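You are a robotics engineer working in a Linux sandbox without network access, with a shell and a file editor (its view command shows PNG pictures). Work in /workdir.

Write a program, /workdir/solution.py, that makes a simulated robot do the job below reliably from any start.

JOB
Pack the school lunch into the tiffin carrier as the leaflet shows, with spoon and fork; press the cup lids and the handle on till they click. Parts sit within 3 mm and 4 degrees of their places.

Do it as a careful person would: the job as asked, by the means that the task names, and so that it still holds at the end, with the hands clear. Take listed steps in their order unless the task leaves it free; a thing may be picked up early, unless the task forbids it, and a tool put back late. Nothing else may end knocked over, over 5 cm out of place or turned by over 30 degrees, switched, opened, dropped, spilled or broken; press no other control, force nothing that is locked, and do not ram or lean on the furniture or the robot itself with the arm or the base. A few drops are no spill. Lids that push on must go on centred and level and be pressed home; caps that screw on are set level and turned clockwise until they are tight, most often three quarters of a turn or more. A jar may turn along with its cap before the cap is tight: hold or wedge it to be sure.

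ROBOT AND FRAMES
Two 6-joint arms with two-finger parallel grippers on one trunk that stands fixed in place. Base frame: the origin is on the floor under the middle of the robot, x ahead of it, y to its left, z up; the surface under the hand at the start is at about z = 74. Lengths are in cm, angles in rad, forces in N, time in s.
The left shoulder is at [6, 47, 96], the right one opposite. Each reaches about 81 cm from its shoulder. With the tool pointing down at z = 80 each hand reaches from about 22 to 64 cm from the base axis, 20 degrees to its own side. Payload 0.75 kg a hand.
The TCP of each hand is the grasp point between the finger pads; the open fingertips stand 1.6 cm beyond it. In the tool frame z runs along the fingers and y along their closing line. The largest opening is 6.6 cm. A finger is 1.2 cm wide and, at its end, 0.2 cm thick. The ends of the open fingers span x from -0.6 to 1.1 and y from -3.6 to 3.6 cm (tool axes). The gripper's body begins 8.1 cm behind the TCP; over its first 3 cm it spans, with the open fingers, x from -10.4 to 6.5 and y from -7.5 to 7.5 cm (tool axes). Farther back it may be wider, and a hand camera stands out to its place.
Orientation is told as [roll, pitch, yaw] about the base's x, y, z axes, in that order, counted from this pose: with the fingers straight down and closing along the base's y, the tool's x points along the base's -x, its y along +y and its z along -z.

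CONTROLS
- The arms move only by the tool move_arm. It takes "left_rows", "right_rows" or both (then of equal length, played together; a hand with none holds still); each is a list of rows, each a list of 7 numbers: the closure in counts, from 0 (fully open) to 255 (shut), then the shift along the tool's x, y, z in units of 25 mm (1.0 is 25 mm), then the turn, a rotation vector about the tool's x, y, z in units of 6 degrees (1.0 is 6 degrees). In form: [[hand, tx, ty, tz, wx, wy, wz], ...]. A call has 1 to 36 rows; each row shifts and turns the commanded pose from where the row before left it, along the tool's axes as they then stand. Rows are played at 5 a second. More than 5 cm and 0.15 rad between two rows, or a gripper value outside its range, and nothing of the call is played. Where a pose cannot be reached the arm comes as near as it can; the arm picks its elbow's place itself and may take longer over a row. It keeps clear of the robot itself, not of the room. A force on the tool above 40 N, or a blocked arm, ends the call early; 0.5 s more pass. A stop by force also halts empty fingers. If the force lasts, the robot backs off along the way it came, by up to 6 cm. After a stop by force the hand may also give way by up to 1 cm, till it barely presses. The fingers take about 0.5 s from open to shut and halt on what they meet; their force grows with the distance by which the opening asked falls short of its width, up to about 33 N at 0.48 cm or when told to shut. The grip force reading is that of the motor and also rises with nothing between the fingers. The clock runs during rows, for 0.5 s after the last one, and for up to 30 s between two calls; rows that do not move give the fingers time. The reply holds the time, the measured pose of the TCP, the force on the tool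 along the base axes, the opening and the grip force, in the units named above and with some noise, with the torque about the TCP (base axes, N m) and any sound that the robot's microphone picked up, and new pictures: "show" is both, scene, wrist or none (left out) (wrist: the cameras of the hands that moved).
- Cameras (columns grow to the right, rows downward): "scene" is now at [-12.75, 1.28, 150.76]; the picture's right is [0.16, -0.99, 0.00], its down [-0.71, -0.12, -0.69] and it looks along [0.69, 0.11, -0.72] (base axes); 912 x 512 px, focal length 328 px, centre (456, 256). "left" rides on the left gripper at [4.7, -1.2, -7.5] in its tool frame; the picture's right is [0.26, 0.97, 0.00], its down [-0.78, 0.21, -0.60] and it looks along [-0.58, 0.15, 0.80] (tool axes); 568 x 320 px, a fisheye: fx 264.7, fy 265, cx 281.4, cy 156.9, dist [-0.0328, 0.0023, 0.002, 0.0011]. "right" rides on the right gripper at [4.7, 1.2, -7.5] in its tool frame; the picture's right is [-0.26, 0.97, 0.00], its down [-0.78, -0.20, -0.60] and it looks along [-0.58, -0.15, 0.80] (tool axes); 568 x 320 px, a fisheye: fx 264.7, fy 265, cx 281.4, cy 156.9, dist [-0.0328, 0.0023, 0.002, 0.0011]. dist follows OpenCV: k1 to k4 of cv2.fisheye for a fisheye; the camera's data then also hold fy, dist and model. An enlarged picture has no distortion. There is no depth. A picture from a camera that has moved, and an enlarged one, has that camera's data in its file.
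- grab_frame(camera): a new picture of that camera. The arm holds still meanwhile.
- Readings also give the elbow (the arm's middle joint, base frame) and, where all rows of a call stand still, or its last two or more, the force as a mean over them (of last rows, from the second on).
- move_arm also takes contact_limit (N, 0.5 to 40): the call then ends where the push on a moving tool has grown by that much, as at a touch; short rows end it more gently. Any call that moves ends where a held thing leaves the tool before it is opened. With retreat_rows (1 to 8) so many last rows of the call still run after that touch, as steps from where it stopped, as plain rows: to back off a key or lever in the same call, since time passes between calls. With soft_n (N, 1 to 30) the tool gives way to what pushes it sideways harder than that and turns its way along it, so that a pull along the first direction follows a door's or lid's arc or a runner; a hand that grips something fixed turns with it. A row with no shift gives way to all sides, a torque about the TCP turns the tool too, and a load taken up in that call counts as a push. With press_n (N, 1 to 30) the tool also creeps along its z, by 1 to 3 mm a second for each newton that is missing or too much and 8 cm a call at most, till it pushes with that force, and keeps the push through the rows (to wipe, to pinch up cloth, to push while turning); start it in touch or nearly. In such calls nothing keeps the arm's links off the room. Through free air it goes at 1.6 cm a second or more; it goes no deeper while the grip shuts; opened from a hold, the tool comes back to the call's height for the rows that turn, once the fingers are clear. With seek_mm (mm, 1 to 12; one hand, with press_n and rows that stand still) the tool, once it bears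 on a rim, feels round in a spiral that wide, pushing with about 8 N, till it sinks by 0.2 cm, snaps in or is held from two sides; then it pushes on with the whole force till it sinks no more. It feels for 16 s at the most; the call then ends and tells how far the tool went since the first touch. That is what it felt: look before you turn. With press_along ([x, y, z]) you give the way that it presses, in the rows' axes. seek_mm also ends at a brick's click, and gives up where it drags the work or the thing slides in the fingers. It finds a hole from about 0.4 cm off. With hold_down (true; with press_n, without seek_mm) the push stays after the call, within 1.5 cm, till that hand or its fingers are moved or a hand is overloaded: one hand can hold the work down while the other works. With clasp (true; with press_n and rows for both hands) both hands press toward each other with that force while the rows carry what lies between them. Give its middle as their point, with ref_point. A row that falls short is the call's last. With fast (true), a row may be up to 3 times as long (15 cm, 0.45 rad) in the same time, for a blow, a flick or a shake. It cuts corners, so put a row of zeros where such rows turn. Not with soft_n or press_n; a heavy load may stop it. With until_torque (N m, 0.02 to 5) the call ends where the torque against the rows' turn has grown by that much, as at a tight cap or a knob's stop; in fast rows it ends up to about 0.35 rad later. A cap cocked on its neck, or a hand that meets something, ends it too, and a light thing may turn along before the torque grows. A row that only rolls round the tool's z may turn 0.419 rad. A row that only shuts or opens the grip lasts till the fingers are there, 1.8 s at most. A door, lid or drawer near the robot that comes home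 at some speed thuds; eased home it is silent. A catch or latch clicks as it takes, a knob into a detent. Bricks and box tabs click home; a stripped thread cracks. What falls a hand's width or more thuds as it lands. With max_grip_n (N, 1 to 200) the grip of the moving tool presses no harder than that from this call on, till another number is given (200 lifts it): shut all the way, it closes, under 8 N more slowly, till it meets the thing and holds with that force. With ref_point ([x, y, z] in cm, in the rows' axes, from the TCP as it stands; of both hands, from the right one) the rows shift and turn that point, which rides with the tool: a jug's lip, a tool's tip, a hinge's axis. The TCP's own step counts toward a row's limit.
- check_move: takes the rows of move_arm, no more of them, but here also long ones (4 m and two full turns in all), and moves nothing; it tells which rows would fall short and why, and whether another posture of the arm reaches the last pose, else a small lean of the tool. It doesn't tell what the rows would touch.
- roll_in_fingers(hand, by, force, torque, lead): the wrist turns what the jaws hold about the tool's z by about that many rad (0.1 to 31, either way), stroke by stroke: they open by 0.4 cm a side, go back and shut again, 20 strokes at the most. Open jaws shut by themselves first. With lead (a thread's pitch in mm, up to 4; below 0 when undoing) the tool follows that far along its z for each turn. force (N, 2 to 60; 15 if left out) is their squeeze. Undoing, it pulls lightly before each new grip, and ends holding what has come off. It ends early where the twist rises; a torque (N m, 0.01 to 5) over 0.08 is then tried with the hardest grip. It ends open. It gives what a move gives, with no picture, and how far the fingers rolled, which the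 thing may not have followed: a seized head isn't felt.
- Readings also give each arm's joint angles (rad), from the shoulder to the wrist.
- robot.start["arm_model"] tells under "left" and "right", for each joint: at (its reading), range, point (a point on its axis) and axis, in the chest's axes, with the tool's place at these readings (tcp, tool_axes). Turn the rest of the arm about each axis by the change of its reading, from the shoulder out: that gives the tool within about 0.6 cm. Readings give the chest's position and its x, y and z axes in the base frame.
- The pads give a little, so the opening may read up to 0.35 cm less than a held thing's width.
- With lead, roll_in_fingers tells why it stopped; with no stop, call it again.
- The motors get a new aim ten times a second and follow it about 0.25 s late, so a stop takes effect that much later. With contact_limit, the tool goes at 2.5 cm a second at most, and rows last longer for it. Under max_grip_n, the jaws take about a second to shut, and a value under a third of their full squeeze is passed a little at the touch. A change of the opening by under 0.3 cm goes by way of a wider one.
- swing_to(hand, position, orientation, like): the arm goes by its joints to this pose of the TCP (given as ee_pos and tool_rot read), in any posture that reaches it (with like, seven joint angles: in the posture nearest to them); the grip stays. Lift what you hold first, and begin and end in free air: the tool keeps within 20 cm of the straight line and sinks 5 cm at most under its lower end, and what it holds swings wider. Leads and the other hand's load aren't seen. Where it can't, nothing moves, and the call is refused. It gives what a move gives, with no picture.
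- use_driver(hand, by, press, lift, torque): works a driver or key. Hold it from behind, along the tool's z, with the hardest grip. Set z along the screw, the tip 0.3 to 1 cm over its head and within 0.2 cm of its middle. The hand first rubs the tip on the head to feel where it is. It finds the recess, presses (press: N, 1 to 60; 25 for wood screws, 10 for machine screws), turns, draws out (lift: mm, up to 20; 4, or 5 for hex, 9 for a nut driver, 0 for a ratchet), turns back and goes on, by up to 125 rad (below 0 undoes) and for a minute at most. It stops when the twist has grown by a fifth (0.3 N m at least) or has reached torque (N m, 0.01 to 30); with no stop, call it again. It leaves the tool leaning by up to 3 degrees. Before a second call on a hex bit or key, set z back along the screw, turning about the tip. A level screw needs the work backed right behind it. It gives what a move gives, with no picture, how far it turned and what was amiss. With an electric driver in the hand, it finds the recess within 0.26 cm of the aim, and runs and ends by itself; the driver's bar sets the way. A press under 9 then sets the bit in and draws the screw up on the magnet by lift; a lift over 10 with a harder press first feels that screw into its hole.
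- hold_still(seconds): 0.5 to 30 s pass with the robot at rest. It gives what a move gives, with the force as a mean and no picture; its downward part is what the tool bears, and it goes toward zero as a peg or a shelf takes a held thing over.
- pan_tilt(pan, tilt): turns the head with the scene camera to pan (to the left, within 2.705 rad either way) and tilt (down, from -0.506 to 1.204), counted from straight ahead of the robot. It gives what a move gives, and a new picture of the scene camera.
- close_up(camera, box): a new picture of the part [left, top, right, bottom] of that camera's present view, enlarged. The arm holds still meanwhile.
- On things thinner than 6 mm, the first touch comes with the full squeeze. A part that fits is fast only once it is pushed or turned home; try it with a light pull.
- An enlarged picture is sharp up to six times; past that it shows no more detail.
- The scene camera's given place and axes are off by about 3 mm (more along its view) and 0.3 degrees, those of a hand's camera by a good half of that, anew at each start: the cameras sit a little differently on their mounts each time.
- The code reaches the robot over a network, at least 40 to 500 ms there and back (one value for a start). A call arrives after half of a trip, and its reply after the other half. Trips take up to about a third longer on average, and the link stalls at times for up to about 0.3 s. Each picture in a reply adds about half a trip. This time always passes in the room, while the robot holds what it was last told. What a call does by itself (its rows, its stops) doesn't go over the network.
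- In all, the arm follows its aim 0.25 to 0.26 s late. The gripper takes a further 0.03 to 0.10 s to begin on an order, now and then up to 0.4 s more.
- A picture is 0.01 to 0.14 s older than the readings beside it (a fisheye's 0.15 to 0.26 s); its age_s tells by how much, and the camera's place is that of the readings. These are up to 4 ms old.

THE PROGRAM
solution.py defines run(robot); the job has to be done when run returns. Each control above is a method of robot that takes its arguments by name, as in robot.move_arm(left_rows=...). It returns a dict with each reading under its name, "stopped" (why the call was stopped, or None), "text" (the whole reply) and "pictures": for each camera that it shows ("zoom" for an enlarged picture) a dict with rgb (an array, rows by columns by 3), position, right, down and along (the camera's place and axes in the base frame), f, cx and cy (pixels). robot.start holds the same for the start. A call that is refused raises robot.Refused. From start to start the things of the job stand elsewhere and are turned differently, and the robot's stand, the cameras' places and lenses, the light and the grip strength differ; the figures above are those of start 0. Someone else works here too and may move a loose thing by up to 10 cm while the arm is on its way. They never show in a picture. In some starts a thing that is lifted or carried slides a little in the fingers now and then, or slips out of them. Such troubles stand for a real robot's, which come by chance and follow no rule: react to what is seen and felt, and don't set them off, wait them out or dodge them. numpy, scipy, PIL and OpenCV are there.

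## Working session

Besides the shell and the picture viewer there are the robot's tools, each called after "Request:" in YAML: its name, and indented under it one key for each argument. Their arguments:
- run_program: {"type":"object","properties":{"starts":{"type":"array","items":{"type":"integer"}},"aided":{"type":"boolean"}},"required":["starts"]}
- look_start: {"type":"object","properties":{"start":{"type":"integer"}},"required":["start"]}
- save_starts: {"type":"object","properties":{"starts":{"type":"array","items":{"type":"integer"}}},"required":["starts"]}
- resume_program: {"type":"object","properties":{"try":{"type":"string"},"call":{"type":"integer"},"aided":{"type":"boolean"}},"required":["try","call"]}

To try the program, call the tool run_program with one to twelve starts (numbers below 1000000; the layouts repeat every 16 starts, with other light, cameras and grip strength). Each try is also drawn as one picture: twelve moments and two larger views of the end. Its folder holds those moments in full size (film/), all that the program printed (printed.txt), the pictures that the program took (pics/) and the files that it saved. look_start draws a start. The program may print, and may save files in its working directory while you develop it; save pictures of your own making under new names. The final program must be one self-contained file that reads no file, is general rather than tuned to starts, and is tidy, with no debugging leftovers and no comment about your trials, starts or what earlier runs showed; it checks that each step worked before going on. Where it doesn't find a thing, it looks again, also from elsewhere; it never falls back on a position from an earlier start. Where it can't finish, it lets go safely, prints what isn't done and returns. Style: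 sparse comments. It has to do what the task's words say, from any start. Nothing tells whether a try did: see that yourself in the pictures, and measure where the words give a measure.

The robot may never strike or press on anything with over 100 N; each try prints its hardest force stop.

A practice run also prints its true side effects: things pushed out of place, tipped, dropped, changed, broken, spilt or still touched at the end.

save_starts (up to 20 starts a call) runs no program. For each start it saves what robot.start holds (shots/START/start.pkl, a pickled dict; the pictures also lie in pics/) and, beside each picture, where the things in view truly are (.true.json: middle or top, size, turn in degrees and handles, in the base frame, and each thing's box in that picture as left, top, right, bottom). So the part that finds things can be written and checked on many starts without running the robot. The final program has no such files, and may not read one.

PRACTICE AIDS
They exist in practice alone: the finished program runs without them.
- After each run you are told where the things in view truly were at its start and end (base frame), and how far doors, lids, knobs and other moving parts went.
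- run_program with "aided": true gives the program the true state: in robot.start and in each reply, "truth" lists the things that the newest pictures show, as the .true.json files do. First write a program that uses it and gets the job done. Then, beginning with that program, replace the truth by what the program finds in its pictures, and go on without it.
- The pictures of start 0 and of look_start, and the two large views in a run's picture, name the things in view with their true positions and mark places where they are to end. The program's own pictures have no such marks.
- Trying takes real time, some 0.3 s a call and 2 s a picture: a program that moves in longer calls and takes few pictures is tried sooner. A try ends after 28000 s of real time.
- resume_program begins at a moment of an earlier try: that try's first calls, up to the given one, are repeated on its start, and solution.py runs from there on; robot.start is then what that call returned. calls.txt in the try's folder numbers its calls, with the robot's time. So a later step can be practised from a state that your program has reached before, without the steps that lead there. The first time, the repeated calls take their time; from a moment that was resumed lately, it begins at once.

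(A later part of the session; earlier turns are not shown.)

```bash
cd /workdir; cat src/c_arm.py src/g_plan.py
```

```text
# ---------------------------------------------------------------- arms

DEAD_BAND = np.array([4.0, 12.5, 6.5, 1.5, 1.5, 5.0]) * 1e-3
GIVE = np.array([6.0, 2.05, 2.3, 10.0, 9.3, 10.0]) * 1e-5
STICK = np.array([1.3, 2.0, 3.0, 1.0, 1.0, 1.5]) * 1e-3


class Link:
    """The robot, with its newest readings and the sounds heard."""

    def __init__(self, robot):
        self.robot = robot
        self.now = robot.start
        self.heard = ""

    def call(self, name, **arguments):
        try:
            reply = getattr(self.robot, name)(**arguments)
        except self.robot.Refused as why:
            raise Trouble(f"{name} was refused: {why}")
        if "left_ee_pos" in reply:
            self.now = reply
        self.heard += " ".join(line for line in reply["text"].lower().splitlines() if "sound" in line or "click" in line)
        return reply


class Arm:
    # The likely size of an arm's errors: joint zeros, base shift and tilt, camera shift and turn.
    spread = np.r_[0.04, 0.02, 0.02, 0.07, 0.07, 0.07, 1.2, 1.2, 0.6, 0.004, 0.004, 1e-5, [0.17] * 3, [0.003] * 3]

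    def __init__(self, link, side):
        self.link, self.side = link, side
        self.sign = 1 if side == "right" else -1
        model = link.now["arm_model"][side]
        points = np.array(model["point"])
        self.shoulder = points[1] + link.now["chest position"]
        self.upper = np.linalg.norm(points[3] - points[1])
        self.fore = np.linalg.norm(points[5] - points[3])
        self.hand = np.linalg.norm(model["tcp"] - points[5])
        reach = points[3] - points[1]
        self.crook = np.arccos(reach[2] / self.upper) - model["at"][1]
        self.limits = np.delete(model["range"], 2, 0)
        self.mount = inv(self.read_pose()) @ camera_pose(link.now["pictures"][side])
        self.errors = np.zeros(len(self.spread))
        self.nudge = np.eye(4)
        self.gain = None
        self.aim = self.read_pose()
        self.aim_known = False
        self.slack = np.zeros(6)
        self.bias = np.array([0, -0.0025, 0.001, 0, 0, 0])
        self.band = DEAD_BAND.copy()
        self.goal = self.read_joints()
        self.closure = 0
        self.load = None
        self.grip = None
        self.hold = None
        self.way_out = []
        self.push = 0.0
        self.push_point = (0, 0, TIP)

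    def reading(self, name):
        return self.link.now[f"{self.side}_{name}"]

    @property
    def gap(self):
        return self.reading("finger_gap")

    def read_pose(self):
        T = shift(*self.reading("ee_pos"))
        T[:3, :3] = Rotation.from_euler("xyz", self.reading("tool_rot")).as_matrix()
        return T @ DOWN

    def read_joints(self):
        q = np.delete(self.reading("joint angles"), 2)
        fine = self.solve(self.read_pose())
        return fine if fine is not None and np.abs(fine - q).max() < 0.02 else q

    def chain(self, q):
        """Elbow, wrist and tool frames for these joint angles."""
        s = self.sign
        elbow = shift(*self.shoulder) @ turn(2, s * q[0]) @ turn(1, q[1] + self.crook) @ shift(z=self.upper)
        wrist = elbow @ turn(1, q[2] - self.crook) @ shift(z=self.fore) @ turn(2, s * q[3])
        return elbow, wrist, wrist @ turn(1, q[4]) @ turn(2, s * q[5]) @ shift(z=self.hand)

    def solve(self, T):
        w = T[:3, 3] - T[:3, 2] * self.hand - self.shoulder
        cos = (w @ w - self.upper ** 2 - self.fore ** 2) / (2 * self.upper * self.fore)
        if abs(cos) >= 1:
            return None
        bend, waist = np.arccos(cos), np.arctan2(w[1], w[0])
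        rise = np.arctan2(np.hypot(w[0], w[1]), w[2]) - np.arctan2(self.fore * np.sin(bend), self.upper + self.fore * cos)
        M = (turn(2, waist) @ turn(1, rise + bend)).T @ T
        return np.array([self.sign * waist, rise - self.crook, bend + self.crook, self.sign * np.arctan2(M[1, 2], M[0, 2]),
                         np.arccos(np.clip(M[2, 2], -1, 1)), self.sign * np.arctan2(M[2, 1], -M[2, 0])])

    def base(self, errors):
        return self.nudge @ shift(*self.shoulder) @ twist(errors[6:12]) @ shift(*-self.shoulder)

    def pose(self, q=None, errors=None):
        """Where the tool truly is."""
        q = self.read_joints() if q is None else q
        errors = self.errors if errors is None else errors
        return self.base(errors) @ self.chain(q + errors[:6])[2]

    def eye(self, errors=None):
        return self.mount @ twist((self.errors if errors is None else errors)[12:])

    def camera(self, q, errors):
        return self.pose(q, errors) @ self.eye(errors)

    def solid(self, gap=None, pieces=None):
        return hand_solid(self.sign, round(self.gap if gap is None else gap, 1), pieces)

    def body(self):
        """The solids that make up the arm, and their poses."""
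        q = self.read_joints()
        elbow, wrist, _ = (self.base(self.errors) @ T for T in self.chain(q + self.errors[:6]))
        return [(LIMB, elbow), (LIMB, wrist), (self.solid(), self.pose(q))]

    def joints(self, T, bend=0.3):
        """Joint readings that put the tool truly at T; None if that is out of easy reach."""
        q = self.solve(inv(self.base(self.errors)) @ T)
        if q is None:
            return None
        q = q - self.errors[:6]
        inside = (q > self.limits[:, 0] + 0.08).all() and (q < self.limits[:, 1] - 0.08).all()
        return q if inside and q[2] - self.crook > bend and 0.2 < q[4] < 2.05 and abs(q[3]) < 1.9 else None

    def carrying(self, pose):
        """The tool's pose that has the load at this pose; at the end of the arm's reach the load leans a little."""
        pivot, axis = shift(*pose[:3, 3]), unit(np.cross(pose[:3, 3] - self.shoulder, UP))
        for lean in np.arange(0, 0.12, 0.01):
            T = pivot @ twist(np.r_[0, 0, 0, lean * axis]) @ inv(pivot) @ pose @ inv(self.grip)
            if self.joints(T) is not None:
                return T
        raise Trouble(f"the {self.load.kind} can't be brought to where it should go")

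    def levers(self, q, point=(0, 0, 0)):
        """How each joint moves and turns a point of the tool (6 x 6), and the arm's frames."""
        elbow, wrist, tool = frames = self.chain(q)
        pitch = wrist[:3, 1]
        axes = np.array([UP * self.sign, elbow[:3, 1], elbow[:3, 1], wrist[:3, 2] * self.sign, pitch, tool[:3, 2] * self.sign])
        arms = apply(tool, point) - [self.shoulder, self.shoulder, elbow[:3, 3], *[wrist[:3, 3]] * 3]
        return np.vstack([np.cross(axes, arms).T, axes.T]), frames

    def sag(self, q):
        """How far the joints give way under the arm's weight, its load and the push that it is to give."""
        moves, (elbow, wrist, _) = self.levers(q, (-0.7, 0, -10))
        upper, fore = np.hypot(*(elbow[:2, 3] - self.shoulder[:2])), np.hypot(*(wrist[:2, 3] - elbow[:2, 3]))
        torque = -9.8 * moves[2] + [0, 12.7 * upper * np.sign(q[1] + self.crook) + 4.8 * fore, 4.8 * fore, 0, 0, 0]
        if self.load:
            torque -= self.load.shape.weight * self.levers(q, self.grip[:3, 3])[0][2]
        if self.push:
            torque += self.push * self.levers(q, self.push_point)[0][2]
        return GIVE * torque

    def send(self, poses, rest=1, **options):
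        aims = [self.aim]
        for T in poses:
            aims += between(aims[-1], T, 4.8, 0.145)
        aims += aims[-1:] * rest
        for i in range(0, len(aims) - 1, 36):
            part = aims[i:i + 37]
            steps = [untwist(inv(A) @ B) / np.repeat([2.5, np.radians(6)], 3) for A, B in zip(part, part[1:])]
            reply = self.link.call("move_arm", **{f"{self.side}_rows": [[self.closure, *map(float, x)] for x in steps]}, **options)
            self.aim = part[-1]
            if reply["stopped"]:
                self.forget_aim()
                slipped = re.search("slip|left the|leaves", reply["stopped"])
                raise (Slipped if slipped else Stopped)(f"the {self.side} arm was stopped: {reply['stopped']}")

    def forget_aim(self):
        self.goal = self.read_joints()
        self.slack[:] = 0
        self.aim = self.chain(self.goal - self.sag(self.goal))[2]
        self.aim_known = False

    def command(self, q):
        """The pose to ask for so that the joints come to rest at q, in spite of sag and friction."""
        self.slack = np.clip(self.slack + (q - self.goal) / 0.001, -1, 1)
        self.goal = q
        return self.chain(q - self.sag(q) + self.bias + self.slack * self.band)[2]

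    def learn(self, driven):
        """Updates sag and friction from where the joints that were driven through free air came to rest."""
        short = np.clip(self.goal - self.read_joints(), -0.008, 0.008) * driven * (np.abs(self.slack) > 0.9)
        self.bias += short * [0.1, 0.4, 0.3, 0.03, 0.05, 0.03]
        self.band = np.clip(self.band + short * self.slack * [0.15, 0.15, 0.15, 0.03, 0.03, 0.05], DEAD_BAND / 2, DEAD_BAND * 2)

    def follow(self, path, speed=3.0, free=True):
        """Plays a path of joint angles, at about `speed` cm a row, with an easy start and end."""
        self.goal = self.read_joints()
        path = np.array([self.goal, *path])
        tools = [self.chain(q)[2] for q in path]
        steps = np.array([untwist(inv(A) @ B) for A, B in zip(tools, tools[1:])])
        cost = np.max([np.linalg.norm(steps[:, :3], axis=1) / speed,
                       np.linalg.norm(steps[:, 3:], axis=1) / np.minimum(0.11, 0.05 * speed),
                       np.abs(np.diff(path, axis=0)).max(1) / 0.15], axis=0)
        along = np.r_[0, np.cumsum(cost + 1e-6)]
        n = int(along[-1] + (1.5 if along[-1] > 1 else 0)) + 1
        pace = np.minimum(np.minimum(np.arange(n), np.arange(n)[::-1]) * 0.45 + 0.4, 1)
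        marks = np.cumsum(pace) / pace.sum() * along[-1]
        knots = np.column_stack([np.interp(marks, along, column) for column in path.T])
        self.send([self.command(q) for q in knots], rest=2)
        if free:
            self.learn(np.abs(path[-1] - path[0]) > 0.004)

    def line(self, T, start=None):
        start = self.pose() if start is None else start
        path = [self.joints(P, 0.15) for P in between(start, T)]
        if any(q is None for q in path) or np.abs(np.diff([self.joints(start, 0.1), *path], axis=0)).max() > 0.6:
            raise Trouble("a straight move is out of reach")
        return path

    def move(self, T, speed=1.5, free=True):
        self.follow(self.line(T), speed, free)

    def miss(self, T, point=(0, 0, 0)):
        now = self.pose()
        return np.r_[apply(T, point) - apply(now, point), untwist(T @ inv(now))[3:]]

    def settle(self, T, point=(0, 0, 0), close=0.09, height=0.15, lean=0.02, yaw=0.02, tries=6):
        """Corrects by the readings till the tool's `point` is where T has it; joints that stick are moved only at need."""
        room = np.array([close, close, height, lean, lean, yaw])
        for attempt in range(tries + 1):
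            miss = self.miss(T, point) / room
            if max(np.hypot(*miss[:2]), *np.abs(miss[2:])) < 1:
                return True
            if attempt == tries:
                return False
            q = self.read_joints()
            moves = self.levers(q + self.errors[:6], point)[0] / room[:, None]
            choices = []
            for used in itertools.product((False, True), repeat=6):
                part = moves * used
                step = np.linalg.solve(part.T @ part + np.eye(6), part.T @ miss)
                cost = np.sum((miss - part @ step) ** 2) + np.sum((part * STICK) ** 2)
                choices.append((cost + (0 if any(used) else 1e9), used, step))
            _, used, step = min(choices, key=lambda choice: choice[0])
            self.slack, self.goal = np.where(used, np.sign(step), self.slack / 2), q + step
            self.send([self.command(self.goal)])
            self.learn(used)

    def anchor(self):
        """In free air: gives the arm a known aim again."""
        if not self.aim_known:
            self.swing(self.goal)

    def swing(self, q):
        self.goal = q
        self.slack[:] = 0
        self.aim = self.chain(q - self.sag(q))[2]
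        rpy = Rotation.from_matrix((self.aim @ DOWN)[:3, :3]).as_euler("xyz")
        self.link.call("swing_to", hand=self.side, position=self.aim[:3, 3].tolist(), orientation=rpy.tolist(),
                       like=np.insert(q, 2, 0).tolist())
        self.aim_known = True

    def open(self, gap=FULL_GAP):
        self.closure = int(np.clip(round(255 * (1 - gap / FULL_GAP)), 0, 255))
        self.send([], rest=2)

    def shut(self, force):
        self.closure = 255
        self.send([], rest=4, max_grip_n=force)


def camera_pose(picture):
    u, _, v = np.linalg.svd(np.column_stack([picture[k] for k in ("right", "down", "along")]))
    T = shift(*picture["position"])
    T[:3, :3] = u @ v
    return T


# ---------------------------------------------------------------- planning

NO = -np.inf
CRUISE = 6.5
AROUND = tuple(range(0, 360, 10))
LEVERS = np.array([55, 55, 42, 14, 21, 12])
RANDOM = np.random.default_rng(0)


class Grip(NamedTuple):
    """How a kind of thing is pinched: where, how deep, from which sides, and with what force and play of the fingers."""
    z: float
    depth: float
    widths: tuple
    leans: tuple
    force: float = 200
    loose: float = 0.8
    angles: tuple = AROUND
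    out: float = 0.0
    cost: float = 0.0


RIM = [Grip(4.6, 1.0, (0.3, 0.3), (0, 15, 30, 45), out=out) for out in (5.78, -5.78)]
CUP = [Grip(2.65, 0.55, (4.4, 4.4), (0, 8, 13, 17, 21, 25, 40), 12, 0.35)]
STEEP = 0, 15, 30, 45, 55, 65, 75
GRIPS = {"noodle tin": RIM, "plain tin": RIM, "divided tin": RIM, "stew cup": CUP, "sauce cup": CUP,
         "egg": [Grip(1.75, 0.45, (5.1, 4.1), (0, 6, 10, 14, 18, 25, 35, 41, 45, 50), 7, 0.4, (0, 90, 180, 270)),
                 Grip(1.6, 0.45, (5.1, 4.1), (0, 25, 45, 55, 62), 7, 0.4, tuple(range(0, 360, 15)), cost=0.9)],
         "cup lid": [Grip(0.95, 0.4, (5.0, 5.0), (0, 8, 14, 20, 30, 40), 12, 0.4)],
         "closed cup": [Grip(3.4, 0.4, (5.0, 5.0), (0, 8, 14, 20, 30), 12, 0.4)],
         "fritter": [Grip(1.45, 0.25, (3.5, 3.5), (0, 8, 15, 22, 30, 40, 50), 7, 0.35),
                     Grip(2.1, 0.2, (3.4, 3.4), (0, 8, 15, 22), 5, 0.35, cost=2.0)],
         "lid": [Grip(2.2, 0.45, (2.6, 2.6), (0, 15, 30, 40, 50))],
         "handle": [Grip(4.0, 0.8, (1.6, 1.6), (0, 15, 30, 40), angles=(0, 180))],
         "spoon": [Grip(10.9, 0.7, (0.5, 2.8), STEEP, angles=(0, 180)),
                   Grip(11.6, 0.8, (0.5, 2.8), STEEP, loose=0.6, angles=(90, 270), cost=0.2)],
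         "fork": [Grip(10.9, 0.7, (0.25, 2.2), STEEP, angles=(0, 180)),
                  Grip(11.9, 0.7, (0.25, 2.2), STEEP, loose=0.6, angles=(90, 270), cost=0.2)]}


class Hold:
    """One way to pinch a thing: the tool's pose in the thing's frame, and the gap of the fingers on it and before it."""
    back = 3.2

    def __init__(self, grip, lean, angle, play):
        lean, angle = np.radians([lean, angle])
        self.grip = grip
        self.tool = turn(2, angle) @ shift(0, grip.out, grip.z) @ turn(1, lean) @ DOWN @ shift(-0.3, 0, grip.depth - TIP)
        self.width = np.hypot(grip.widths[0] * np.sin(angle), grip.widths[1] * np.cos(angle))
        self.wide = min(FULL_GAP, self.width + play)

    def approach(self, pose):
        """The tool's poses on the way to a thing: aloft, just before it, and on it."""
        near = pose @ self.tool @ shift(z=-self.back)
        return [shift(z=max(0, TABLE + CRUISE + TIP - near[2, 3])) @ near, near, pose @ self.tool]


class Space:
    """What an arm has to keep clear of."""

    def __init__(self, world, arm, ignore=(), more=(), give=0.0):
        self.arm, self.give = arm, give
        world.loads()
        dots = [thing.dots() for thing in world.things if thing is not arm.load and thing not in ignore]
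        for other in world.arms:
            if other is not arm:
                dots += [apply(pose, LIMB_DOTS if solid is LIMB else solid.corners) for solid, pose in other.body()]
        self.dots = np.vstack([world.clutter, *dots, *more]).astype(np.float32)
        self.tall = self.dots[self.dots[:, 2] > TABLE + 8]

    def room(self, q, gap):
        """How far the arm keeps from everything, less an allowance that grows behind the fingertips."""
        arm, solid = self.arm, self.arm.solid(gap)
        _, wrist, T = (arm.base(arm.errors) @ frame for frame in arm.chain(q + arm.errors[:6]))
        corners = apply(T, solid.corners)
        rooms = [3.0, (corners[:, 2] - TABLE - 0.02 * (TIP - solid.corners[:, 2])).min(),
                 np.maximum(corners[:, 0] - 19, corners[:, 2] - 100).min()]
        local = apply(inv(T), self.dots)
        local = local[(np.abs(local - [-2.4, 0, -10]) < [12, 11, 14.6]).all(1)]
        if len(local):
            rooms.append((solid.distance(local) - 0.02 * np.maximum(TIP - local[:, 2], 0)).min())
        if len(self.tall) and wrist[2, 3] < 114:
            rooms.append(LIMB.distance(apply(inv(wrist), self.tall)).min() - 1)
        return min(rooms) + self.give

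    def load_room(self, T):
        shape = self.arm.load.shape
        pose = T @ self.arm.grip
        local = apply(inv(pose), self.dots)
        local = local[(np.abs(local - UP * shape.height / 2) < [shape.radius + 3, shape.radius + 3, shape.height / 2 + 3]).all(1)]
        return shape.hull.distance(local).min() if len(local) else 3.0

    def ease(self, stops):
        """A mark for a string of tool poses and gaps: 0 at best, NO if one is out of reach or touches."""
        joints = [self.arm.joints(T, 0.3 - self.give) for T, _ in stops]
        if any(q is None for q in joints) or np.abs(np.diff(joints, axis=0)).max() > 1.0:
            return NO
        room = 1.0
        for q, (_, gap) in zip(joints, stops):
            room = min(room, self.room(q, gap))
            if room < 0.03:
                return NO
        strain = max(0.6 * max(0, 0.6 + self.arm.crook - q[2]) + max(0, 0.55 - q[4]) + 0.05 * abs(q[3]) + 0.02 * abs(q[5])
                     for q in joints)
        return 0.136 - 0.15 / (room + 0.1) - strain

    def upright(self, q):
        """Joint angles with the same wrist, at which a load that may spill stands upright."""
        arm = self.arm
        if not arm.load or arm.load.kind in ("spoon", "fork", "handle", "fritter"):
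            return q
        wrist = arm.pose(q) @ shift(z=-arm.hand)
        up = (wrist @ arm.grip)[:3, 2]
        excess = max(0, np.arccos(np.clip(up[2], -1, 1)) - max(0.12, lean_of(arm.load.pose)))
        wrist[:3, :3] = cv2.Rodrigues(unit(np.cross(up, UP)) * excess)[0] @ wrist[:3, :3]
        return arm.joints(wrist @ shift(z=arm.hand), 0.2)

    def route(self, goal, gap, margin):
        """A free path of joint angles to the goal, and the room at each of its points; None if none is found."""
        arm, start = self.arm, self.arm.read_joints()

        def measure(q):
            T = arm.pose(q)
            room, low = self.room(q, gap), apply(T, (0, 0, TIP))[2]
            if arm.load:
                room, low = min(room, self.load_room(T)), apply(T @ arm.grip, arm.load.shape.corners)[:, 2].min()
            return T[:3, 3], room, low

        ends = [measure(start), measure(goal)]

        def walk(a, b):
            """As much of the direct way as is free."""
            way = []
            for share in np.linspace(0, 1, int(np.abs((b - a) * LEVERS).max() / 1.3) + 2)[1:]:
                q = b if share == 1 else self.upright(a + (b - a) * share)
                if q is None or np.abs(q - (way[-1][0] if way else a)).max() > 0.3:
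                    return way, False
                place, room, low = measure(q)
                near = [end for end in ends if np.linalg.norm(place - end[0]) < 12]
                if (room < min([margin] + [end[1] - 0.25 * abs(end[1]) - 0.02 for end in near])
                        or low < min([TABLE + CRUISE] + [end[2] for end in near]) - 0.6):
                    return way, False
                way.append((q, room))
            return way, True

        trees = [[[start]], [[goal]]]
        corners = [start, goal] if walk(start, goal)[1] else None
        for tries in range(400):
            if corners:
                break
            scatter = min(1, 0.3 + tries / 60) * np.array([0.25, 0.35, 0.35, 0.5, 0.35, 0.6])
            aim = self.upright(start + (goal - start) * RANDOM.random() + scatter * (RANDOM.normal(size=6) - [0, 0.6, 0, 0, 0, 0]))
            branches = []
            for tree in trees if tries % 2 else trees[::-1]:
                if aim is None or arm.joints(arm.pose(aim)) is None:
                    break
                branch = min(tree, key=lambda branch: np.linalg.norm((branch[-1] - aim) * LEVERS))
                way, whole = walk(branch[-1], aim)
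                if not way:
                    break
                aim = way[-1][0] if whole else way[len(way) * 2 // 3][0]
                tree.append(branch + [aim])
                branches.append(tree[-1])
            else:
                if whole:
                    out, back = branches if tries % 2 else branches[::-1]
                    corners = out + back[-2::-1]
        if not corners:
            return None
        path, at = [], 0
        while at < len(corners) - 1:
            for to in range(len(corners) - 1, at, -1):
                way, whole = walk(corners[at], corners[to])
                if whole:
                    break
            path += way + [(corners[to], 1.0)] * (not whole)
            at = to
        return [q for q, _ in path], np.array([room for _, room in path])


class Entry(NamedTuple):
    """How a part gets to its place: from how high and how far aside, how deep it is guided, how far it may fall."""
    rise: float
    side: float = 0.0
    guide: float = 0.0
    drops: tuple = (0,)
    clicks: bool = False


class Place:
    """Where a kind of thing is to stand: on the table, or on the thing that `anchor` gives."""

    def __init__(self, kind, offset, anchor=None, entry=Entry(CRUISE)):
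        self.kind, self.offset, self.anchor, self.entry = kind, offset, anchor, entry
        self.thing = None
        self.filled = False
        self.tries = 0

    @property
    def pose(self):
        return level(self.anchor().pose) @ self.offset if self.anchor else self.offset

    def content(self):
        return self.thing or self

    def error(self, thing):
        """How far the thing's middle is aside and above its place, and how far it leans and is turned."""
        T, shape = inv(self.pose) @ thing.pose, thing.shape
        middle = apply(T, UP * shape.height / 2) - UP * shape.height / 2
        return np.hypot(*middle[:2]), middle[2], lean_of(T), abs(wrap(yaw_of(T), 2 * np.pi / shape.turns)) if shape.turns else 0

    def way(self, yaw, side, drop):
        """The thing's poses on the way in."""
        over = self.pose @ shift(z=self.entry.rise)
        poses = [over @ shift(y=side)] * bool(side) + [over, self.pose @ shift(z=drop)]
        return [pose @ turn(2, yaw) for pose in poses]

    def best(self, space, hold):
        """The best mark, and the yaw, side and drop that give it."""
        best, turns = (NO, None), SHAPES[self.kind].turns or len(AROUND)
        loose = hold.width + hold.grip.loose
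        for drop, i, side in itertools.product(self.entry.drops, range(turns), {self.entry.side, -self.entry.side}):
            if -0.6 * drop > best[0]:
                way = 2 * np.pi * i / turns, side, drop
                tools = [pose @ hold.tool for pose in self.way(*way)]
                stops = [(tools[-1], loose), (tools[-1] @ shift(z=-hold.back), loose),
                         ((tools[-1] + tools[-2]) / 2, hold.width), *((T, hold.width) for T in tools[-2::-1])]
                best = max(best, (space.ease(stops) - 0.6 * drop, way), key=first)
        return best


def choose_hold(space, thing, place=None, pose=None, lift=CRUISE, marks=None):
    """The best mark, and the hold that gives it, for taking a thing from `pose` to a place."""
    pose, marks = thing.pose if pose is None else pose, {} if marks is None else marks
    options = [(0.007 * lean + grip.cost + 0.5 * (play < 1), sign * lean, play, grip) for grip in GRIPS[thing.kind]
               for lean in grip.leans for sign in ((1, -1) if lean else (1,)) for play in (1.8, 0.55)]
    best = NO, None
    for cost, lean, play, grip in sorted(options):
        if -cost <= best[0]:
            break
        picks = []
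        for angle in grip.angles:
            hold = Hold(grip, lean, angle, play)
            stops = [(T, hold.wide) for T in hold.approach(pose)[::-1]] + [(shift(z=lift) @ pose @ hold.tool, hold.width)]
            picks.append((space.ease(stops), angle, hold))
        for mark, angle, hold in sorted(picks, key=first, reverse=True):
            if mark - cost <= best[0]:
                break
            key = grip, lean, angle % (360 // thing.shape.turns) if thing.shape.turns else 0
            if key not in marks:
                marks[key] = place.best(space, hold)[0] if place else 0
            best = max(best, (mark - cost + marks[key], hold), key=first)
    return best
```

```bash
cd /workdir; cat src/d_vision.py
```

```text
# ---------------------------------------------------------------- vision

TABLE_COLOUR = np.array([165, 152, 128]) / 255
BEARINGS = 8


class Camera:
    """A camera with the shift and turn by which its given place is off."""

    def __init__(self, spread, gain=None):
        self.spread, self.gain = np.array(spread), gain
        self.errors = np.zeros(6)

    def camera(self, given, errors):
        return given @ twist(errors)


def straightened(picture, f=280.0, size=(840, 480)):
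    """A fisheye picture as a pinhole camera would take it."""
    lens = np.array([[picture["f"], 0, picture["cx"]], [0, picture["fy"], picture["cy"]], [0, 0, 1]])
    pinhole = np.array([[f, 0, size[0] / 2], [0, f, size[1] / 2], [0, 0, 1]])
    x, y = cv2.fisheye.initUndistortRectifyMap(lens, np.array(picture["dist"], float), np.eye(3), pinhole, size, cv2.CV_32F)
    rgb = cv2.remap(picture["rgb"], x, y, cv2.INTER_CUBIC, borderMode=cv2.BORDER_REPLICATE)
    filled = (y > 2) & (y < len(picture["rgb"]) - 3)
    return {**picture, "rgb": rgb, "filled": filled, "f": f, "cx": size[0] / 2 + 0.5, "cy": size[1] / 2 + 0.5}


class View:
    """A picture, the camera that took it, and the solids, placed from that camera, that may hide things in it."""

    def __init__(self, picture, owner, state, blockers=()):
        self.owner, self.state, self.blockers = owner, state, list(blockers)
        self.f, self.centre = picture["f"], np.array([picture["cx"], picture["cy"]]) - 0.5
        self.size = np.array(picture["rgb"].shape[1::-1])
        self.filled = np.pad(picture.get("filled", np.ones(self.size[::-1], bool))[4:-4, 4:-4], 4)
        self.update()
        rgb = picture["rgb"].astype(np.float32) / 255
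        if owner.gain is None:
            owner.gain = (TABLE_COLOUR / self.table_colour(rgb)).astype(np.float32)
        rgb = cv2.GaussianBlur(rgb * owner.gain, (0, 0), 0.7)
        self.hsv = cv2.cvtColor(rgb, cv2.COLOR_RGB2HSV)
        self.lab = cv2.cvtColor(np.clip(rgb * 0.85, 0, 1), cv2.COLOR_RGB2Lab)

    def update(self):
        self.pose = self.owner.camera(self.state, self.owner.errors)
        self.eye = self.pose[:3, 3]

    def table_colour(self, rgb):
        grid = np.stack(np.meshgrid(np.arange(30, 66.0), np.arange(-15, 58.0), TABLE), -1).reshape(-1, 3)
        grid = grid[self.sees(grid)]
        return np.median(self.pick(rgb, self.project(grid)), axis=0)

    def depth(self, points):
        return (points - self.eye) @ self.pose[:3, 2]

    def project(self, points):
        local = (points - self.eye) @ self.pose[:3, :3]
        return self.centre + self.f * local[..., :2] / np.maximum(local[..., 2:], 0.1)

    def onto(self, pixels, z):
        rays = np.column_stack([(np.atleast_2d(pixels) - self.centre) / self.f, np.ones(len(np.atleast_2d(pixels)))])
        rays = rays @ self.pose[:3, :3].T
        return self.eye + rays * ((z - self.eye[2]) / np.minimum(rays[:, 2:], -1e-3))

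    def pick(self, image, pixels):
        at = np.clip(np.rint(pixels).astype(int), 0, self.size - 1)
        return image[at[..., 1], at[..., 0]]

    def sees(self, points, things=(), own=None):
        seen = (self.depth(points) > 2) & self.pick(self.filled, self.project(points))
        solids = [(solid, self.pose @ pose, 0.1) for solid, pose in self.blockers]
        for thing in things:
            rays, to = unit(points - self.eye), thing.pose[:3, 3] + thing.pose[:3, 2] * thing.shape.height / 2 - self.eye
            if (np.linalg.norm(np.cross(rays, to), axis=1) < np.hypot(thing.shape.radius, thing.shape.height / 2)).any():
                solids.append((thing.shape.solid, thing.pose, -0.04 if thing is own or thing.packed else 0.05))
        for solid, pose, grown in solids:
            if seen.any():
                back = inv(pose)
                seen[seen] = ~solid.hides(apply(back, points[seen]), apply(back, self.eye), grown)
        return seen

    def outline(self, thing, things=()):
        """The edges of a thing that should show: point, direction, outward side and tone, in its own frame."""
        shape = thing.shape
        rays = unit(shape.skins[:, :3] - apply(inv(thing.pose), self.eye))
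        rim = np.abs((rays * shape.skins[:, 3:6]).sum(1)) < 0.04
        skin = shape.skins[rim]
        marks = np.vstack([shape.edges, np.hstack([skin[:, :3], unit(np.cross(skin[:, 3:6], rays[rim])), skin[:, 3:]])])
        return marks[self.sees(apply(thing.pose, marks[:, :3]), {thing, *things}, thing)]

    def normals(self, pose, marks):
        points = apply(pose, marks[:, :3])
        pixels = self.project(points)
        along = unit(self.project(points + 0.01 * marks[:, 3:6] @ pose[:3, :3].T) - pixels)
        across = along[:, ::-1] * [1, -1]
        out = self.project(points + 0.01 * marks[:, 6:9] @ pose[:3, :3].T) - pixels
        return points, pixels, across * np.where((across * out).sum(1, keepdims=True) < 0, -1, 1)

    def peaks(self, pixels, across, tones, reach):
        """Edges that cross the normal through each pixel: their offsets and strengths (0 to 1)."""
        offsets = np.arange(-reach - 1.5, reach + 1.6, 0.5)
        track = pixels[:, None] + across[:, None] * offsets[:, None]
        aside = across[:, None, ::-1] * [1, -1]
        rows = [cv2.remap(self.lab, (track + k * aside).astype(np.float32), None, cv2.INTER_LINEAR,
                          borderMode=cv2.BORDER_REPLICATE) for k in (-1.5, 0, 1.5)]
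        mean = sum(rows) / 3
        slope = (mean[:, :-4] - mean[:, 4:]) / 2
        power = np.where(tones.any(1)[:, None], (slope * tones[:, None]).sum(2), np.linalg.norm(slope, axis=2))
        a, b, c = power[:, :-2], power[:, 1:-1], power[:, 2:]
        skew = np.linalg.norm(rows[0] - rows[2], axis=2)[:, 3:-3] / 3
        clear = np.maximum(b - skew - 0.3, 0) * (b > a) * (b >= c)
        return offsets[3:-3] + np.clip(0.25 * (a - c) / np.minimum(a - 2 * b + c, -1e-6), -0.5, 0.5), clear / (clear + 1.5)

    @functools.lru_cache(16)
    def edge_maps(self, slack):
        """For each bearing of an edge's normal, how much more edge there is near a pixel than round about (per cent)."""
        dx, dy = (cv2.Sobel(self.lab, cv2.CV_32F, i, 1 - i) / 8 for i in (1, 0))
        xx, xy, yy = (cv2.GaussianBlur((a * b).sum(2), (0, 0), 1.2) for a, b in ((dx, dx), (dx, dy), (dy, dy)))
        maps = []
        for angle in np.arange(BEARINGS, dtype=np.float32) * np.float32(np.pi / BEARINGS):
            across = np.cos(angle) ** 2 * xx + np.sin(2 * angle) * xy + np.sin(angle) ** 2 * yy
            clear = np.maximum(np.sqrt(np.abs(across)) - 1.6 * np.sqrt(np.abs(xx + yy - across)) - 0.1, 0)
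            near = cv2.dilate(clear / (clear + 1), cv2.getStructuringElement(cv2.MORPH_ELLIPSE, (slack | 1,) * 2))
            near = cv2.GaussianBlur(near, (0, 0), slack / 2)
            maps.append(np.rint(100 * (near - 0.6 * cv2.blur(near, (6 * slack + 9,) * 2)) * self.filled).astype(np.int8))
        return np.dstack(maps)

    def match(self, pixels, across, slack):
        """The mean edge value for each set of pixels."""
        bearing = np.rint(np.arctan2(across[:, 1], across[:, 0]) / np.pi * BEARINGS).astype(int) % BEARINGS
        x, y = np.moveaxis(np.clip(np.rint(pixels).astype(int), 0, self.size - 1), -1, 0)
        return self.edge_maps(int(np.clip(round(slack), 1, 12)))[y, x, bearing].mean(-1) / 100

    def colour(self, name):
        hue, strength, value = self.hsv.transpose(2, 0, 1)
        low, high, pale, deep, dim, bright = COLOURS[name]
        return ((hue - low) % 360 <= high - low) & (strength >= pale) & (strength <= deep) & (value >= dim) & (value <= bright)


# Ranges of hue, saturation and value, with the table's colour made the same in all pictures.
COLOURS = {"fritter": (5, 33, 0.52, 1, 0.15, 0.9), "yolk": (38, 62, 0.45, 1, 0.6, 9), "sauce": (340, 371, 0.4, 1, 0.25, 9),
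           "teal": (150, 205, 0.25, 1, 0.15, 9), "black": (0, 360, 0, 0.45, 0, 0.36), "wood": (15, 37, 0.36, 0.75, 0.25, 9),
           "stew": (38, 75, 0.12, 0.45, 0.9, 9), "noodle": (25, 60, 0.5, 1, 0.2, 9), "white": (0, 360, 0, 0.16, 0.68, 9),
           "steel": (0, 360, 0, 0.155, 0.3, 9), "bright": (0, 360, 0, 1, 0.72, 9), "table": (27, 51, 0.16, 0.36, 0.25, 0.9)}


class Loose:
    """Things that move as one in a fit, by a shift and turn about `pivot` whose likely size is `spread`."""

    def __init__(self, things, spread, pivot=None, riders=()):
        self.things, self.spread = things, np.maximum(spread, 1e-5)
        self.pivot = things[0].pose if pivot is None else pivot
        self.homes = {thing: thing.pose for thing in (*things, *riders)}
        self.errors = np.zeros(6)
        self.support, self.count, self.doubt = 0.0, 0, self.spread

    def update(self):
        moved = self.pivot @ twist(self.errors) @ inv(self.pivot)
        for thing, home in self.homes.items():
            thing.pose = moved @ home

    def undo(self):
        self.errors = np.zeros(6)
        self.update()


def adjust(views, groups, others=(), cameras=(), reach=0.3):
    """Moves the groups, and the cameras named, till the things' edges lie on those in the pictures."""
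    unknowns = [*groups, *cameras]
    ends = np.cumsum([0] + [len(unknown.spread) for unknown in unknowns])
    slots = {unknown: slice(a, b) for unknown, a, b in zip(unknowns, ends, ends[1:])}
    spread = np.concatenate([unknown.spread for unknown in unknowns])
    everything = {*others, *(thing for group in groups for thing in group.things)}
    widths = [*np.geomspace(max(reach, 0.05), 0.04, 3 + int(reach * 12)), 0.03, 0.03]
    for round_, width in enumerate(widths):
        if round_ in (0, len(widths) - 3):
            sights = [(view, group, thing, view.outline(thing, everything))
                      for view in views for group in groups for thing in group.things]
        levers = {view: camera_levers(view) for view in views if view.owner in cameras}
        normal = np.diag(spread ** -2.0)
        pull = -np.concatenate([unknown.errors for unknown in unknowns]) / spread ** 2
        tally = {group: np.zeros(2) for group in groups}
        for view, group, thing, marks in sights:
            if len(marks) < 4:
                continue
            points, pixels, across = view.normals(thing.pose, marks)
            depth = np.maximum(view.depth(points), 1)
            scale = view.f / depth
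            blur = np.clip(width * scale, 0.8, 14)
            offsets, strength = view.peaks(pixels, across, marks[:, 9:], np.ceil(2.5 * blur.max()))
            weights = strength * np.exp(-0.5 * (offsets / blur[:, None]) ** 2)
            total = weights.sum(1)
            target = (weights * offsets).sum(1) / (total + 1e-9)
            trust = total / (total + 0.25) / (0.3 + (0.025 * scale) ** 2 + 0.1 * blur ** 2) / 3
            tally[group] += (((strength > 0.2) & (np.abs(offsets) < np.maximum(1.1, 0.06 * scale)[:, None])).any(1).sum(), len(marks))
            slope = np.column_stack([across * scale[:, None], -((pixels - view.centre) * across).sum(1) / depth])
            slope = slope @ view.pose[:3, :3].T
            rows = np.zeros((len(marks), len(spread)))
            about = group.pivot @ shift(*group.errors[:3])
            rows[:, slots[group]] = np.hstack([slope @ about[:3, :3], np.cross(points - about[:3, 3], slope) @ about[:3, :3]])
            if view in levers:
                rows[:, slots[view.owner]] = -np.hstack([slope, np.cross(points - view.eye, slope)]) @ levers[view]
            normal += rows.T @ (rows * trust[:, None])
            pull += rows.T @ (target * trust)
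        step = np.linalg.solve(normal, pull)
        for unknown in unknowns:
            unknown.errors = unknown.errors + step[slots[unknown]]
        for item in [*groups, *views]:
            item.update()
    doubt = np.sqrt(np.diag(np.linalg.inv(normal)))
    for group in groups:
        group.count, group.doubt = tally[group][1], doubt[slots[group]]
        group.support = tally[group][0] / max(group.count, 1)


def camera_levers(view):
    """How each unknown of a camera shifts and turns it."""
    errors = view.owner.errors
    nudged = [view.owner.camera(view.state, errors + 1e-4 * unit_step) for unit_step in np.eye(len(errors))]
    turns = [T[:3, :3] @ view.pose[:3, :3].T for T in nudged]
    return np.array([[*(T[:3, 3] - view.eye), R[2, 1], R[0, 2], R[1, 0]] for T, R in zip(nudged, turns)]).T / 1e-4


def scan(views, thing, reach, step, yaws=(0,), others=()):
    """Slides and turns a thing to where its edges fit the pictures best; gives how well they do."""
    steps = np.arange(-round(reach / step), round(reach / step) + 1) * step
    moves = np.stack(np.meshgrid(steps, steps, 0), -1).reshape(-1, 3)
    home, best = thing.pose, (-1, thing.pose)
    for yaw in yaws:
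        thing.pose = home @ turn(2, yaw)
        scores, count = np.zeros(len(moves)), 0
        for view in views:
            marks = view.outline(thing, others)
            if len(marks) >= 10:
                points, _, across = view.normals(thing.pose, marks[::len(marks) // 110 + 1])
                slack = 1.2 * step * view.f / view.depth(home[:3, 3])
                scores += view.match(view.project(points + moves[:, None]), across, slack) * len(marks)
                count += len(marks)
        if count and scores.max() / (count + 10) > best[0]:
            best = scores.max() / (count + 10), shift(*moves[scores.argmax()]) @ thing.pose
    thing.pose = best[1]
    return best[0]


def aim_roughly(view, things, reach):
    """Points of the things, and where the picture shows them if its camera is turned by up to `reach`."""
    marks = [view.normals(thing.pose, view.outline(thing, things)) for thing in things]
    points, across = (np.vstack([mark[i] for mark in marks]) for i in (0, 2))
    points, across = points[::len(points) // 300 + 1], across[::len(points) // 300 + 1]
    local, best = apply(inv(view.pose), points), np.zeros(3)
    for span in (reach, reach / 5):
        steps = np.linspace(-span, span, 21)
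        turns = best + np.stack(np.meshgrid(steps, steps, steps[2::4] * 0.8), -1).reshape(-1, 3)
        rays = local @ Rotation.from_rotvec(turns).as_matrix()
        pixels = view.centre + view.f * rays[..., :2] / rays[..., 2:]
        scores = view.match(pixels, across, max(3, span * view.f / 6))
        best = turns[scores.argmax()]
    return points[::10], pixels[scores.argmax()][::10]


def calibrate_roughly(arm, views, things):
    for reach in (0.16, 0.06):
        matches = [aim_roughly(view, things, reach) for view in views]

        def misfit(errors):
            arm.errors = errors * arm.spread
            misses = []
            for view, (points, pixels) in zip(views, matches):
                view.update()
                miss = (view.project(points) - pixels).ravel() / 4
                misses.append(miss / (1 + np.mean(miss ** 2)) ** 0.4)
            return np.concatenate([errors, *misses])
        misfit(least_squares(misfit, arm.errors / arm.spread, max_nfev=30).x)
```

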